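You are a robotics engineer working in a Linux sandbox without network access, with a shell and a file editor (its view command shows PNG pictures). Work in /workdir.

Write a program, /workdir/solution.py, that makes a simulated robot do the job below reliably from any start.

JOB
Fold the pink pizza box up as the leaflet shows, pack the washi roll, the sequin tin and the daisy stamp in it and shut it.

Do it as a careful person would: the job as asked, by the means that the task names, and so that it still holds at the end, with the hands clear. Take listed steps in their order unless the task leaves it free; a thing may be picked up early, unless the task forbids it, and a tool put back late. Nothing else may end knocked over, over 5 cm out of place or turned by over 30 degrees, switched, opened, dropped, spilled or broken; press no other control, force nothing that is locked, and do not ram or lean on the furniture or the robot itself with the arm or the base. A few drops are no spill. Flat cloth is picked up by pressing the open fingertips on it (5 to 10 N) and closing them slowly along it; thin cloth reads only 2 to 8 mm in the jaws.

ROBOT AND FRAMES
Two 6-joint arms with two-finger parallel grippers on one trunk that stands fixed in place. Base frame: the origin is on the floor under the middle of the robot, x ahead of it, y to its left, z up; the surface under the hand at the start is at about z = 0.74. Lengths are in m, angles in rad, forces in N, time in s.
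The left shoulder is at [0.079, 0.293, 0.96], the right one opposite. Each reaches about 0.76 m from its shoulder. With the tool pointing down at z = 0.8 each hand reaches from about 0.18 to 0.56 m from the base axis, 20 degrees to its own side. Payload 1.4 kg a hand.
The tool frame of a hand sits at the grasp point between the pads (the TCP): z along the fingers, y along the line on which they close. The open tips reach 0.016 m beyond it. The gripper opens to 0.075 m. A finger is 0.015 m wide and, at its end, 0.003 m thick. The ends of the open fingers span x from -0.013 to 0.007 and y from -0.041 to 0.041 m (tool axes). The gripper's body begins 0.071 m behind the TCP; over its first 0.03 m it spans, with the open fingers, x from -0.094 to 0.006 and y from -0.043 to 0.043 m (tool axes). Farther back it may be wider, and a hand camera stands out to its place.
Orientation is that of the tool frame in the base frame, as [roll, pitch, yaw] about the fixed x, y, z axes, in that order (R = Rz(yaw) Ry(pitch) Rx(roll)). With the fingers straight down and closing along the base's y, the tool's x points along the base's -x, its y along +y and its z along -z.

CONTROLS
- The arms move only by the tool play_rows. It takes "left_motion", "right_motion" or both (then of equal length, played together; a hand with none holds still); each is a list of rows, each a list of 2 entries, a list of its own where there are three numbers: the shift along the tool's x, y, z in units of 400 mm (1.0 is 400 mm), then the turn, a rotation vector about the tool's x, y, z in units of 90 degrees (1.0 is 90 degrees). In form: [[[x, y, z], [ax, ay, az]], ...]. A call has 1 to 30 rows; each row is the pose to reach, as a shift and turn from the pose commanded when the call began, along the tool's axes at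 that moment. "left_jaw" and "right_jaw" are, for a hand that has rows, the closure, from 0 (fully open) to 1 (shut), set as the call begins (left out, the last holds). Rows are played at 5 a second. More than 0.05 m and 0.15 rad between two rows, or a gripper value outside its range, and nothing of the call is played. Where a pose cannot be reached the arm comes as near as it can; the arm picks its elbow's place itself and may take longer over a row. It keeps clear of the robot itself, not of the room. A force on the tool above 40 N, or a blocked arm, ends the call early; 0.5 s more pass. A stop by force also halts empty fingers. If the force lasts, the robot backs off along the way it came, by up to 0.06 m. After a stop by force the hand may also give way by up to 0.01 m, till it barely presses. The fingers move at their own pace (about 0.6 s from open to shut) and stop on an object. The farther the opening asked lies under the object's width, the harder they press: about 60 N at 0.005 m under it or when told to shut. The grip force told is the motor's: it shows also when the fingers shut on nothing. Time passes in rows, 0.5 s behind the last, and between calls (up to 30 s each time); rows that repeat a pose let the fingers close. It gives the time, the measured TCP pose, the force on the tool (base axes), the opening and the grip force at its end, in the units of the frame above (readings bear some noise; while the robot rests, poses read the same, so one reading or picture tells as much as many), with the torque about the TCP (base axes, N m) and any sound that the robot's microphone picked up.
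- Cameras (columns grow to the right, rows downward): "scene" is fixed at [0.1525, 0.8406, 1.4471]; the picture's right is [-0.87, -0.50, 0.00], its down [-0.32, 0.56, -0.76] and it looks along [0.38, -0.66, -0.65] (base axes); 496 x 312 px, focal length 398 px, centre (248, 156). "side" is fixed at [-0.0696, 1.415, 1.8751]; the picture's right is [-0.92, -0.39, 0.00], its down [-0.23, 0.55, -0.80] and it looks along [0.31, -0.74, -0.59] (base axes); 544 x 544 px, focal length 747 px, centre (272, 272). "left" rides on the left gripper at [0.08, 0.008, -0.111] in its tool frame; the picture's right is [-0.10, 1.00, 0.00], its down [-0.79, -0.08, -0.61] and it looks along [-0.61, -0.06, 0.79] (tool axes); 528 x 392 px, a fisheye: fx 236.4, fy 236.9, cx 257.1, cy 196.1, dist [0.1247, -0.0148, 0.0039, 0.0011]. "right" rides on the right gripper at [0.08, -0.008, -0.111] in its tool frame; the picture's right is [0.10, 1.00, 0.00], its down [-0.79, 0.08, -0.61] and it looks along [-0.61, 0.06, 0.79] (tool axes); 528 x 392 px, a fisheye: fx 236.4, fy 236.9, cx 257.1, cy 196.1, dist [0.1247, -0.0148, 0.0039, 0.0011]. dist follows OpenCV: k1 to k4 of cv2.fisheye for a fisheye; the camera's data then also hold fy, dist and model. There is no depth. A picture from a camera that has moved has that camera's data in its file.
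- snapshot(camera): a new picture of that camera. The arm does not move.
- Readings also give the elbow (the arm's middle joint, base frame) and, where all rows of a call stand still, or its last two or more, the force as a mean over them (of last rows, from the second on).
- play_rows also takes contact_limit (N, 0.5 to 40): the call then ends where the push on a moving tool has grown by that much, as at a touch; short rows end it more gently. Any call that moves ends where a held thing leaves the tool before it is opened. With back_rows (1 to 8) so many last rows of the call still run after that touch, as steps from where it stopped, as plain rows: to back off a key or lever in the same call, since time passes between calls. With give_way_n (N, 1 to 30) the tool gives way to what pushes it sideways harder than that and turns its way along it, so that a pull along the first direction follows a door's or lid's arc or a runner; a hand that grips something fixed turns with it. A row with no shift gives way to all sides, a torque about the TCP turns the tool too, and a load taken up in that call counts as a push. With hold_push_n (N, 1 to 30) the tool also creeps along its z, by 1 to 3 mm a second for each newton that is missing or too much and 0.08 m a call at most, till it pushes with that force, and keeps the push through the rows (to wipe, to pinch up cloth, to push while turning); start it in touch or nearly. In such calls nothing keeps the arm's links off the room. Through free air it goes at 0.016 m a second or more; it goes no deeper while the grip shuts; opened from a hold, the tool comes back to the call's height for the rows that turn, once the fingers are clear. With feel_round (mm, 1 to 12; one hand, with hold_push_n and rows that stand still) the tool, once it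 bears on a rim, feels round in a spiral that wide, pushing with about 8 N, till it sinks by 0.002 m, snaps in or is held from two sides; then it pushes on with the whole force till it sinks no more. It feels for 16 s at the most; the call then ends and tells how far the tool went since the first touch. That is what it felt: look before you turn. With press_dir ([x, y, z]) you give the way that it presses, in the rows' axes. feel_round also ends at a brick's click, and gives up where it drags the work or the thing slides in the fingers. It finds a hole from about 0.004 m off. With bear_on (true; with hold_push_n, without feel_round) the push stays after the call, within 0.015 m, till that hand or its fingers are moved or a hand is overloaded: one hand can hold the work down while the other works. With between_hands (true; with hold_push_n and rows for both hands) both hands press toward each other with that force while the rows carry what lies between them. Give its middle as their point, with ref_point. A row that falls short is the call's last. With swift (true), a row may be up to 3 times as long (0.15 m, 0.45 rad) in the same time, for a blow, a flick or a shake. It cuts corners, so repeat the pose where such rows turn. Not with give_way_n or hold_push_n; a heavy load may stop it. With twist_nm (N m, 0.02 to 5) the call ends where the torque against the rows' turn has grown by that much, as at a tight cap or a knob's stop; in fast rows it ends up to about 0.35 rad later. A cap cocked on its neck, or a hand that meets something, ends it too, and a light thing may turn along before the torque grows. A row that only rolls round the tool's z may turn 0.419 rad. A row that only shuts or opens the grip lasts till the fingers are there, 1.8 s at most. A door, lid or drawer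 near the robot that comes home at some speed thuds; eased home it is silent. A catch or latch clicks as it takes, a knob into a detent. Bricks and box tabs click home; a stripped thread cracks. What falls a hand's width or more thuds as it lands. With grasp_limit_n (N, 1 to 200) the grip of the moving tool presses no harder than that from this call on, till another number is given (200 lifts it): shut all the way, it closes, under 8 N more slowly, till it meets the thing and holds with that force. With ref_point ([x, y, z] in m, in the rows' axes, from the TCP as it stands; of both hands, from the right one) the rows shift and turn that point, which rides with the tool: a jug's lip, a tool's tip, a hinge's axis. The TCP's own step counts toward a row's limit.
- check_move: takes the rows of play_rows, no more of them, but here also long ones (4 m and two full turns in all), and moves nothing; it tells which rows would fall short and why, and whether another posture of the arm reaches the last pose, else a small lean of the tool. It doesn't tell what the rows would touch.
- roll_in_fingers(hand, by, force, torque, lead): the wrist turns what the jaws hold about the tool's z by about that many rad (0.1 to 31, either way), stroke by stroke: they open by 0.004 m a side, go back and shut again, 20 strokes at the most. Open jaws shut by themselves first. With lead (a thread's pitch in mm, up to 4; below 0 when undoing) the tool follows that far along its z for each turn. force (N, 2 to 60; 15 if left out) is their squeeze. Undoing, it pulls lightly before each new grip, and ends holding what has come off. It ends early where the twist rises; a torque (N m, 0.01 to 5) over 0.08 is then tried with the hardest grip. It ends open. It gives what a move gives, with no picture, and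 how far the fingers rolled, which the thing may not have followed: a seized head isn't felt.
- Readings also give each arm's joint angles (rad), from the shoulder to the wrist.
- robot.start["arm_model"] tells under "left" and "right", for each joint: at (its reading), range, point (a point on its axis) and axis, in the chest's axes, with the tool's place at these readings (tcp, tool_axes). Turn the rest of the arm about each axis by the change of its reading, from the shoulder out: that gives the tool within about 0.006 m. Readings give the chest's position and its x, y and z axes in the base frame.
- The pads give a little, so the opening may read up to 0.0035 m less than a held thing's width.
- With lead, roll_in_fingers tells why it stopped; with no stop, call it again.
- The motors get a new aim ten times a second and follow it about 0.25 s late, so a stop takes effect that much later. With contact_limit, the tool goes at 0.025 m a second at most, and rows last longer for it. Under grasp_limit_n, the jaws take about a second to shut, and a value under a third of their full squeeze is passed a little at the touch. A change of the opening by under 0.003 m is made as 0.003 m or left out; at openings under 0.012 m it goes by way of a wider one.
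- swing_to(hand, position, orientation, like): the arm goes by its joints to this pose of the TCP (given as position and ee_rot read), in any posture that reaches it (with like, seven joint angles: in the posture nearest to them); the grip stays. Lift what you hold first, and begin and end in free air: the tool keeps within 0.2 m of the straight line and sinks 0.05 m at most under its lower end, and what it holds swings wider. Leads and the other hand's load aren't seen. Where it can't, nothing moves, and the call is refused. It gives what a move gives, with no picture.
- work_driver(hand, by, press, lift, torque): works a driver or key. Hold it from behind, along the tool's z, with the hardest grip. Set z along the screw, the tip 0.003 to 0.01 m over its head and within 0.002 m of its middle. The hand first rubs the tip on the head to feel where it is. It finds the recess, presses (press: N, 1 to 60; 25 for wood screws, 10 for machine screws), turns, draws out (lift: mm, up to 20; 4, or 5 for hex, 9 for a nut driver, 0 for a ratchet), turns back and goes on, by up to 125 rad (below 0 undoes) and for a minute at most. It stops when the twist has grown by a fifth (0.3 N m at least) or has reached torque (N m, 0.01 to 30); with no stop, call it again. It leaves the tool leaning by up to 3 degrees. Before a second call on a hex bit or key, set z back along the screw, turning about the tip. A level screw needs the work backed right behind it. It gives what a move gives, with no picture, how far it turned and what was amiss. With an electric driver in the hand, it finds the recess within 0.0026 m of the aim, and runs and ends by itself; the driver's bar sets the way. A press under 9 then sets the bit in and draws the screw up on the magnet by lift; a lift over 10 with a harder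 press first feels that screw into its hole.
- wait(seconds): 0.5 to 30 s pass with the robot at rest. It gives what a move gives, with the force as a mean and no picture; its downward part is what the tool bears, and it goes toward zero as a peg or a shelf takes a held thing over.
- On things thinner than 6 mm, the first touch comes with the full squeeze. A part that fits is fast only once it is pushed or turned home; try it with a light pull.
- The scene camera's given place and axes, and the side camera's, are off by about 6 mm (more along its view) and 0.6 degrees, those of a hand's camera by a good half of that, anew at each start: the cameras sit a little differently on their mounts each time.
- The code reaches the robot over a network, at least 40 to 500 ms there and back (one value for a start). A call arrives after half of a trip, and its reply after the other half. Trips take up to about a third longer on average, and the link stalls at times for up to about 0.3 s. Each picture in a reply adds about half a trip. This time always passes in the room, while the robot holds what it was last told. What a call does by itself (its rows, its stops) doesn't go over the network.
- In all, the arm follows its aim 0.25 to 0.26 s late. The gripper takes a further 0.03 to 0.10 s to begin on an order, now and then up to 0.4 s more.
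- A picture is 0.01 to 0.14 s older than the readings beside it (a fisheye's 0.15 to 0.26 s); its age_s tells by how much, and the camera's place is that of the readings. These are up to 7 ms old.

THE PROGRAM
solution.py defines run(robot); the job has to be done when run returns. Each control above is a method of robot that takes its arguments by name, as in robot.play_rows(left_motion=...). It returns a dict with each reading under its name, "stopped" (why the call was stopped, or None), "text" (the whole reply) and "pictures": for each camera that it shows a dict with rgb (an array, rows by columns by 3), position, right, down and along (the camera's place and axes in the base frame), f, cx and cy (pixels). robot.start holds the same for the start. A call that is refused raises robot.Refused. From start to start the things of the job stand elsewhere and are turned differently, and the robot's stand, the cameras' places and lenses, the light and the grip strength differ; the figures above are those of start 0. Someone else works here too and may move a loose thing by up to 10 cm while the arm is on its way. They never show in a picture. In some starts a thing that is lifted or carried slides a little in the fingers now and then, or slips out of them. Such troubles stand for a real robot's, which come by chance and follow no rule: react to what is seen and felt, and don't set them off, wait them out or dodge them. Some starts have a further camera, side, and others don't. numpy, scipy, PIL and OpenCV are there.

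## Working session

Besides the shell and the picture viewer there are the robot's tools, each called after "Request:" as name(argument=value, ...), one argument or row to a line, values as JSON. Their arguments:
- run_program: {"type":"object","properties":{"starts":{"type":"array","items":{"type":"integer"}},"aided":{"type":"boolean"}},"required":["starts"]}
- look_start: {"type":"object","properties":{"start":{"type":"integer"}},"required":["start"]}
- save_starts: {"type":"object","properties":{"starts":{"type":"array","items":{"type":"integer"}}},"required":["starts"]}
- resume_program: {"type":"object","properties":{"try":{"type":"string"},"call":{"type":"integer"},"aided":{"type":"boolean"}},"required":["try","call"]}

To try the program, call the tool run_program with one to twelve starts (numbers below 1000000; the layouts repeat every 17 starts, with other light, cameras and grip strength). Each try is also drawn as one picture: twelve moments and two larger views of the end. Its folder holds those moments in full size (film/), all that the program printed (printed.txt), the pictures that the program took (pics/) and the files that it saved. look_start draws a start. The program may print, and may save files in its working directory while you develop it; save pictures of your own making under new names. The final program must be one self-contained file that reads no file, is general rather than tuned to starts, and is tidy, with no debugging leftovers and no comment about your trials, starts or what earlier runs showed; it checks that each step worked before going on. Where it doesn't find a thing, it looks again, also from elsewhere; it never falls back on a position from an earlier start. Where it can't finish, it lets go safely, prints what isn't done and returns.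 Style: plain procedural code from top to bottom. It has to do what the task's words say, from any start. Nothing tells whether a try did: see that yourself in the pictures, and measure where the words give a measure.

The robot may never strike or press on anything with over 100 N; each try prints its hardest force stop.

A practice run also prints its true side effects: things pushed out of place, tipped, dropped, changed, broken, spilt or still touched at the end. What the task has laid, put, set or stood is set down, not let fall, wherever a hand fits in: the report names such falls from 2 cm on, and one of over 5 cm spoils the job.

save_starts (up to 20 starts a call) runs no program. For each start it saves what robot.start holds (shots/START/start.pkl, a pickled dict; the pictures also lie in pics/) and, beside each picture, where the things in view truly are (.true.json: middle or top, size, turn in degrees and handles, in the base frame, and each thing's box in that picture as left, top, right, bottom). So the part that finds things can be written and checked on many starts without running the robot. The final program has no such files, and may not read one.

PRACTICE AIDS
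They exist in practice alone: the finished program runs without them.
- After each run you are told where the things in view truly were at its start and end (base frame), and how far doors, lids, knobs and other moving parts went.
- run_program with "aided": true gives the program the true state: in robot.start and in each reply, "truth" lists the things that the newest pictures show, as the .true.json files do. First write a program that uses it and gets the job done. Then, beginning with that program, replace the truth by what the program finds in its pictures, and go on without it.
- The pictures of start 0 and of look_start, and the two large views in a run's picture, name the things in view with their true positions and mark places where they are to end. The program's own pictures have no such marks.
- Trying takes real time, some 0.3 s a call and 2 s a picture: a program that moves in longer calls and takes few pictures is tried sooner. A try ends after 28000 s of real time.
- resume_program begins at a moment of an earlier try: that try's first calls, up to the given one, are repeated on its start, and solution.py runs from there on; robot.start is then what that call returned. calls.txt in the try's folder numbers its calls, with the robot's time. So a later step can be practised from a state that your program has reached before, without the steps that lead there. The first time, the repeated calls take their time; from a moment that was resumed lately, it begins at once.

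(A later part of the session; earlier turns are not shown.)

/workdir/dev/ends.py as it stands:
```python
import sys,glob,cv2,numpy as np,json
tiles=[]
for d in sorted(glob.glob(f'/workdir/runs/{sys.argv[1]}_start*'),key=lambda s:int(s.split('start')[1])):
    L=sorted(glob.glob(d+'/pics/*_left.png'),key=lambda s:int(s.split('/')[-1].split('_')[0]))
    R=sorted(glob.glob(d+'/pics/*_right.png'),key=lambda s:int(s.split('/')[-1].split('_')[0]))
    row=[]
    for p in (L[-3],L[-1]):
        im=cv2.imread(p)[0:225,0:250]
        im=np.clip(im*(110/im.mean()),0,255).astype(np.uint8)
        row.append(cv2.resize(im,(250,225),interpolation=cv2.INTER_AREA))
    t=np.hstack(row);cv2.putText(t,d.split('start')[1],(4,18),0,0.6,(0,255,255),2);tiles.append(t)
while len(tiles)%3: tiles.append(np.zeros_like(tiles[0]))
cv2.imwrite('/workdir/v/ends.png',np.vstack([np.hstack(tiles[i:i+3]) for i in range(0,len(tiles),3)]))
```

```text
truly, parts that move: pink pizza box front wall turns from 90 (shut) to 0 (open) degrees: -0 at the start, -0.6 to 91.5 on the way, 89.4 at the end; pink pizza box wall top turns from 90 (shut) to 0 (open) degrees: -0 at the start, -0.2 to 97.3 on the way, 87.8 at the end; pink pizza box inner wall turns from 90 (shut) to 0 (open) degrees: 0 at the start, 0 to 105.3 on the way, 91.4 at the end; pink pizza box right front ear turns from 90 (shut) to 0 (open) degrees: -0 at the start, -11.4 to 147.5 on the way, 89.6 at the end; pink pizza box left front ear turns from 90 (shut) to 0 (open) degrees: -0 at the start, -10.4 to 148.5 on the way, 89.6 at the end; pink pizza box right side turns from 90 (shut) to 0 (open) degrees: -0 at the start, -0 to 141.8 on the way, 89.3 at the end; pink pizza box left side turns from 90 (shut) to 0 (open) degrees: -0 at the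 start, -0 to 141.3 on the way, 89.3 at the end; pink pizza box back wall turns from 90 (shut) to 0 (open) degrees: -0 at the start, -0.8 to 90.6 on the way, 89.9 at the end

start 110: the program ran to its end; ended at 1218 s after 439 calls; force stops 0; side effects: none; picture: runs/121_start110/film.png
truly, at the start (base frame, m): pink pizza box middle [0.38, 0.124, 0.741], turned -89.0 degrees; washi roll middle [0.336, -0.255, 0.752], turned -18.0 degrees; pink pizza box inside top [0.382, 0.124, 0.743], turned -89.0 degrees; sequin tin middle [0.381, -0.194, 0.752], turned -6.0 degrees; daisy stamp middle [0.384, -0.119, 0.753], turned -26.0 degrees; pink pizza box front wall middle [0.287, 0.122, 0.741], turned to -0.0 degrees (shut 90.0, open 0.0); pink pizza box wall top middle [0.26, 0.121, 0.741], turned to -0.0 degrees (shut 90.0, open 0.0); pink pizza box right front ear middle [0.288, 0.021, 0.741], turned to -0.0 degrees (shut 90.0, open 0.0); pink pizza box right side middle [0.383, 0.023, 0.741], turned to -0.0 degrees (shut 90.0, open 0.0); pink pizza box inner wall middle [0.233, 0.121, 0.741], turned to 0.0 degrees (shut 90.0, open 0.0); goods tray middle [0.37, -0.19, 0.746], turned -18.0 degrees; pink pizza box left front ear middle [0.283, 0.222, 0.741], turned to -0.0 degrees (shut 90.0, open 0.0); pink pizza box left side middle [0.378, 0.224, 0.741], turned to -0.0 degrees (shut 90.0, open 0.0); pink pizza box back wall middle [0.474, 0.126, 0.741], turned to -0.0 degrees (shut 90.0, open 0.0); pink pizza box right back ear middle [0.475, 0.025, 0.741], turned to 0.0 degrees (shut 90.0, open 0.0); pink pizza box left back ear middle [0.471, 0.226, 0.741], turned to 0.0 degrees (shut 90.0, open 0.0)
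truly, at the end (base frame, m): pink pizza box middle [0.426, 0.173, 0.741], turned 9.0 degrees; washi roll middle [0.414, 0.215, 0.751], turned 42.0 degrees; pink pizza box inside top [0.426, 0.175, 0.743], turned 9.0 degrees; sequin tin middle [0.398, 0.167, 0.751], turned 91.0 degrees; daisy stamp middle [0.456, 0.167, 0.752], turned -6.0 degrees; pink pizza box left back ear middle [0.366, 0.23, 0.766], turned to 89.6 degrees (shut 90.0, open 0.0); pink pizza box left front ear middle [0.39, 0.1, 0.766], turned to 89.6 degrees (shut 90.0, open 0.0); pink pizza box back wall middle [0.415, 0.241, 0.766], turned to 89.9 degrees (shut 90.0, open 0.0); pink pizza box wall top middle [0.437, 0.108, 0.79], turned to 86.7 degrees (shut 90.0, open 0.0); pink pizza box front wall middle [0.437, 0.105, 0.766], turned to 89.4 degrees (shut 90.0, open 0.0); pink pizza box inner wall middle [0.436, 0.112, 0.766], turned to 92.5 degrees (shut 90.0, open 0.0); pink pizza box lid flap middle [0.436, 0.115, 0.768], turned to 89.3 degrees (shut 90.0, open 0.0); pink pizza box right back ear middle [0.464, 0.246, 0.766], turned to 89.6 degrees (shut 90.0, open 0.0); goods tray middle [0.371, -0.193, 0.746], turned -18.0 degrees; pink pizza box left side middle [0.35, 0.16, 0.766], turned to 89.2 degrees (shut 90.0, open 0.0); pink pizza box left lid wing middle [0.354, 0.163, 0.771], turned to 88.0 degrees (shut 90.0, open 0.0)
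truly, parts that move: pink pizza box front wall turns from 90 (shut) to 0 (open) degrees: -0 at the start, -0 to 90.8 on the way, 89.4 at the end; pink pizza box wall top turns from 90 (shut) to 0 (open) degrees: -0 at the start, -0.3 to 97.6 on the way, 86.7 at the end; pink pizza box right front ear turns from 90 (shut) to 0 (open) degrees: -0 at the start, -13.2 to 147.8 on the way, 89.6 at the end; pink pizza box right side turns from 90 (shut) to 0 (open) degrees: -0 at the start, -0 to 142.7 on the way, 89.2 at the end; pink pizza box inner wall turns from 90 (shut) to 0 (open) degrees: 0 at the start, 0 to 107.3 on the way, 92.5 at the end; pink pizza box left front ear turns from 90 (shut) to 0 (open) degrees: -0 at the start, -13.3 to 148.8 on the way, 89.6 at the end; pink pizza box left side turns from 90 (shut) to 0 (open) degrees: -0 at the start, -0 to 142.7 on the way, 89.2 at the end; pink pizza box back wall turns from 90 (shut) to 0 (open) degrees: -0 at the start, -0.9 to 90.6 on the way, 89.9 at the end
```

```bash
cd /workdir && python3 dev/ends.py 121; md5sum solution.py old/solution_121.py; for d in runs/121_*; do echo "$d: $(cat $d/printed.txt 2>/dev/null | wc -l) lines"; done
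```

```text
ad92d6604f896e2cea044016c8c39616  solution.py
ad92d6604f896e2cea044016c8c39616  old/solution_121.py
runs/121_start100: 0 lines
runs/121_start101: 0 lines
runs/121_start102: 0 lines
runs/121_start103: 0 lines
runs/121_start104: 0 lines
runs/121_start105: 3 lines
runs/121_start106: 0 lines
runs/121_start107: 0 lines
runs/121_start108: 0 lines
runs/121_start109: 0 lines
runs/121_start110: 0 lines
runs/121_start99: 0 lines
```

View /workdir/v/ends.png

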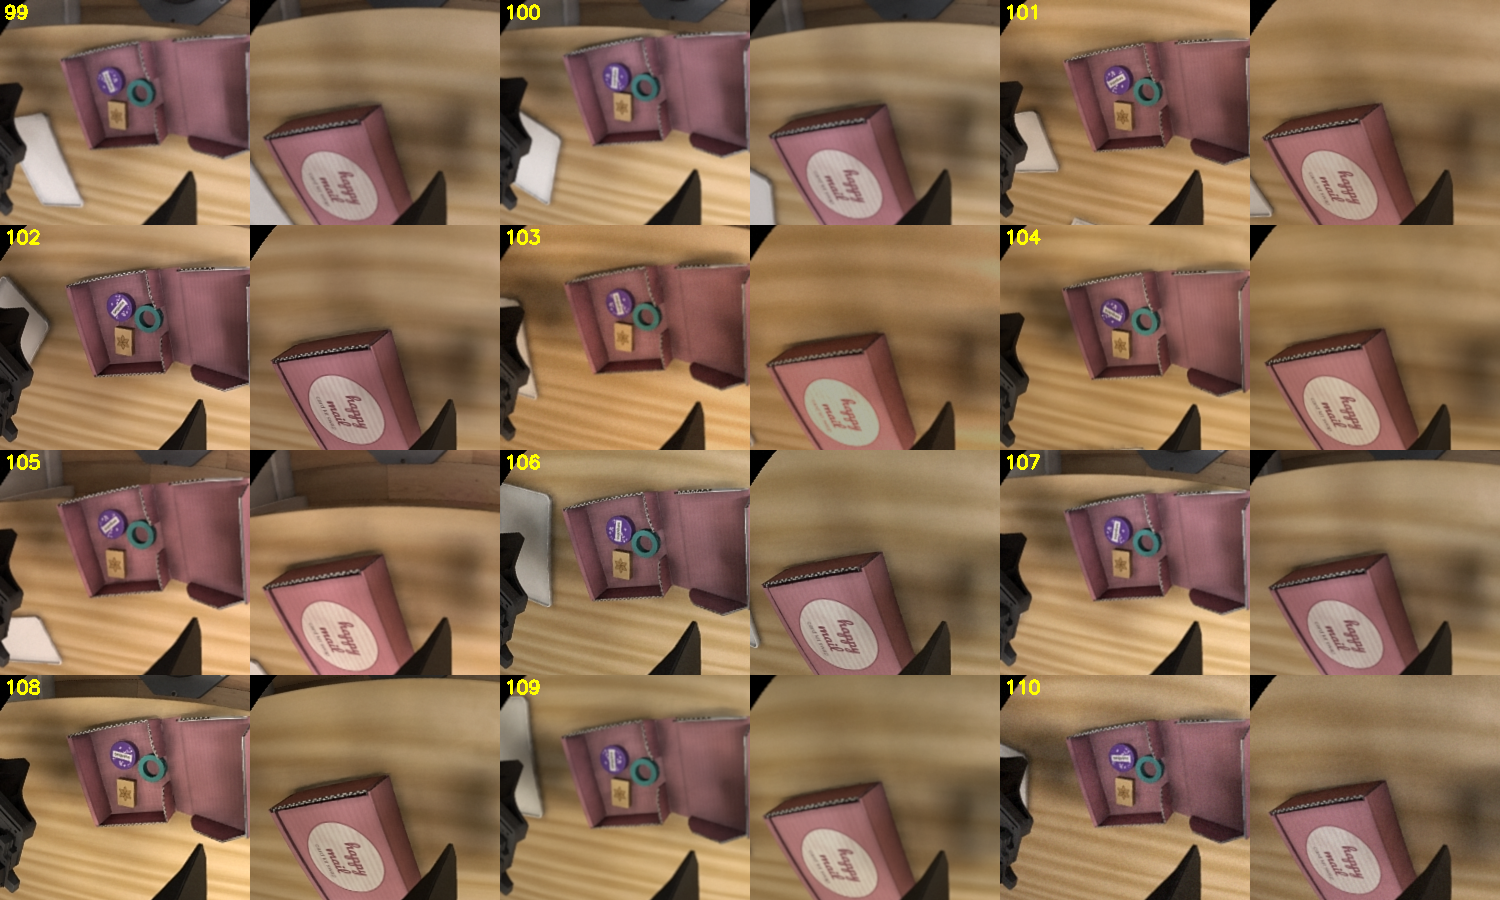

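```bash
cd /workdir && md5sum solution.py old/solution_121.py && python3 -c "import ast;ast.parse(open('solution.py').read());print('parses')" && wc -l solution.py && grep -nE "open\(|pickle|truth|imwrite|\.save\(|np\.load" solution.py | head
```

```text
ad92d6604f896e2cea044016c8c39616  solution.py
ad92d6604f896e2cea044016c8c39616  old/solution_121.py
parses
1888 solution.py
```

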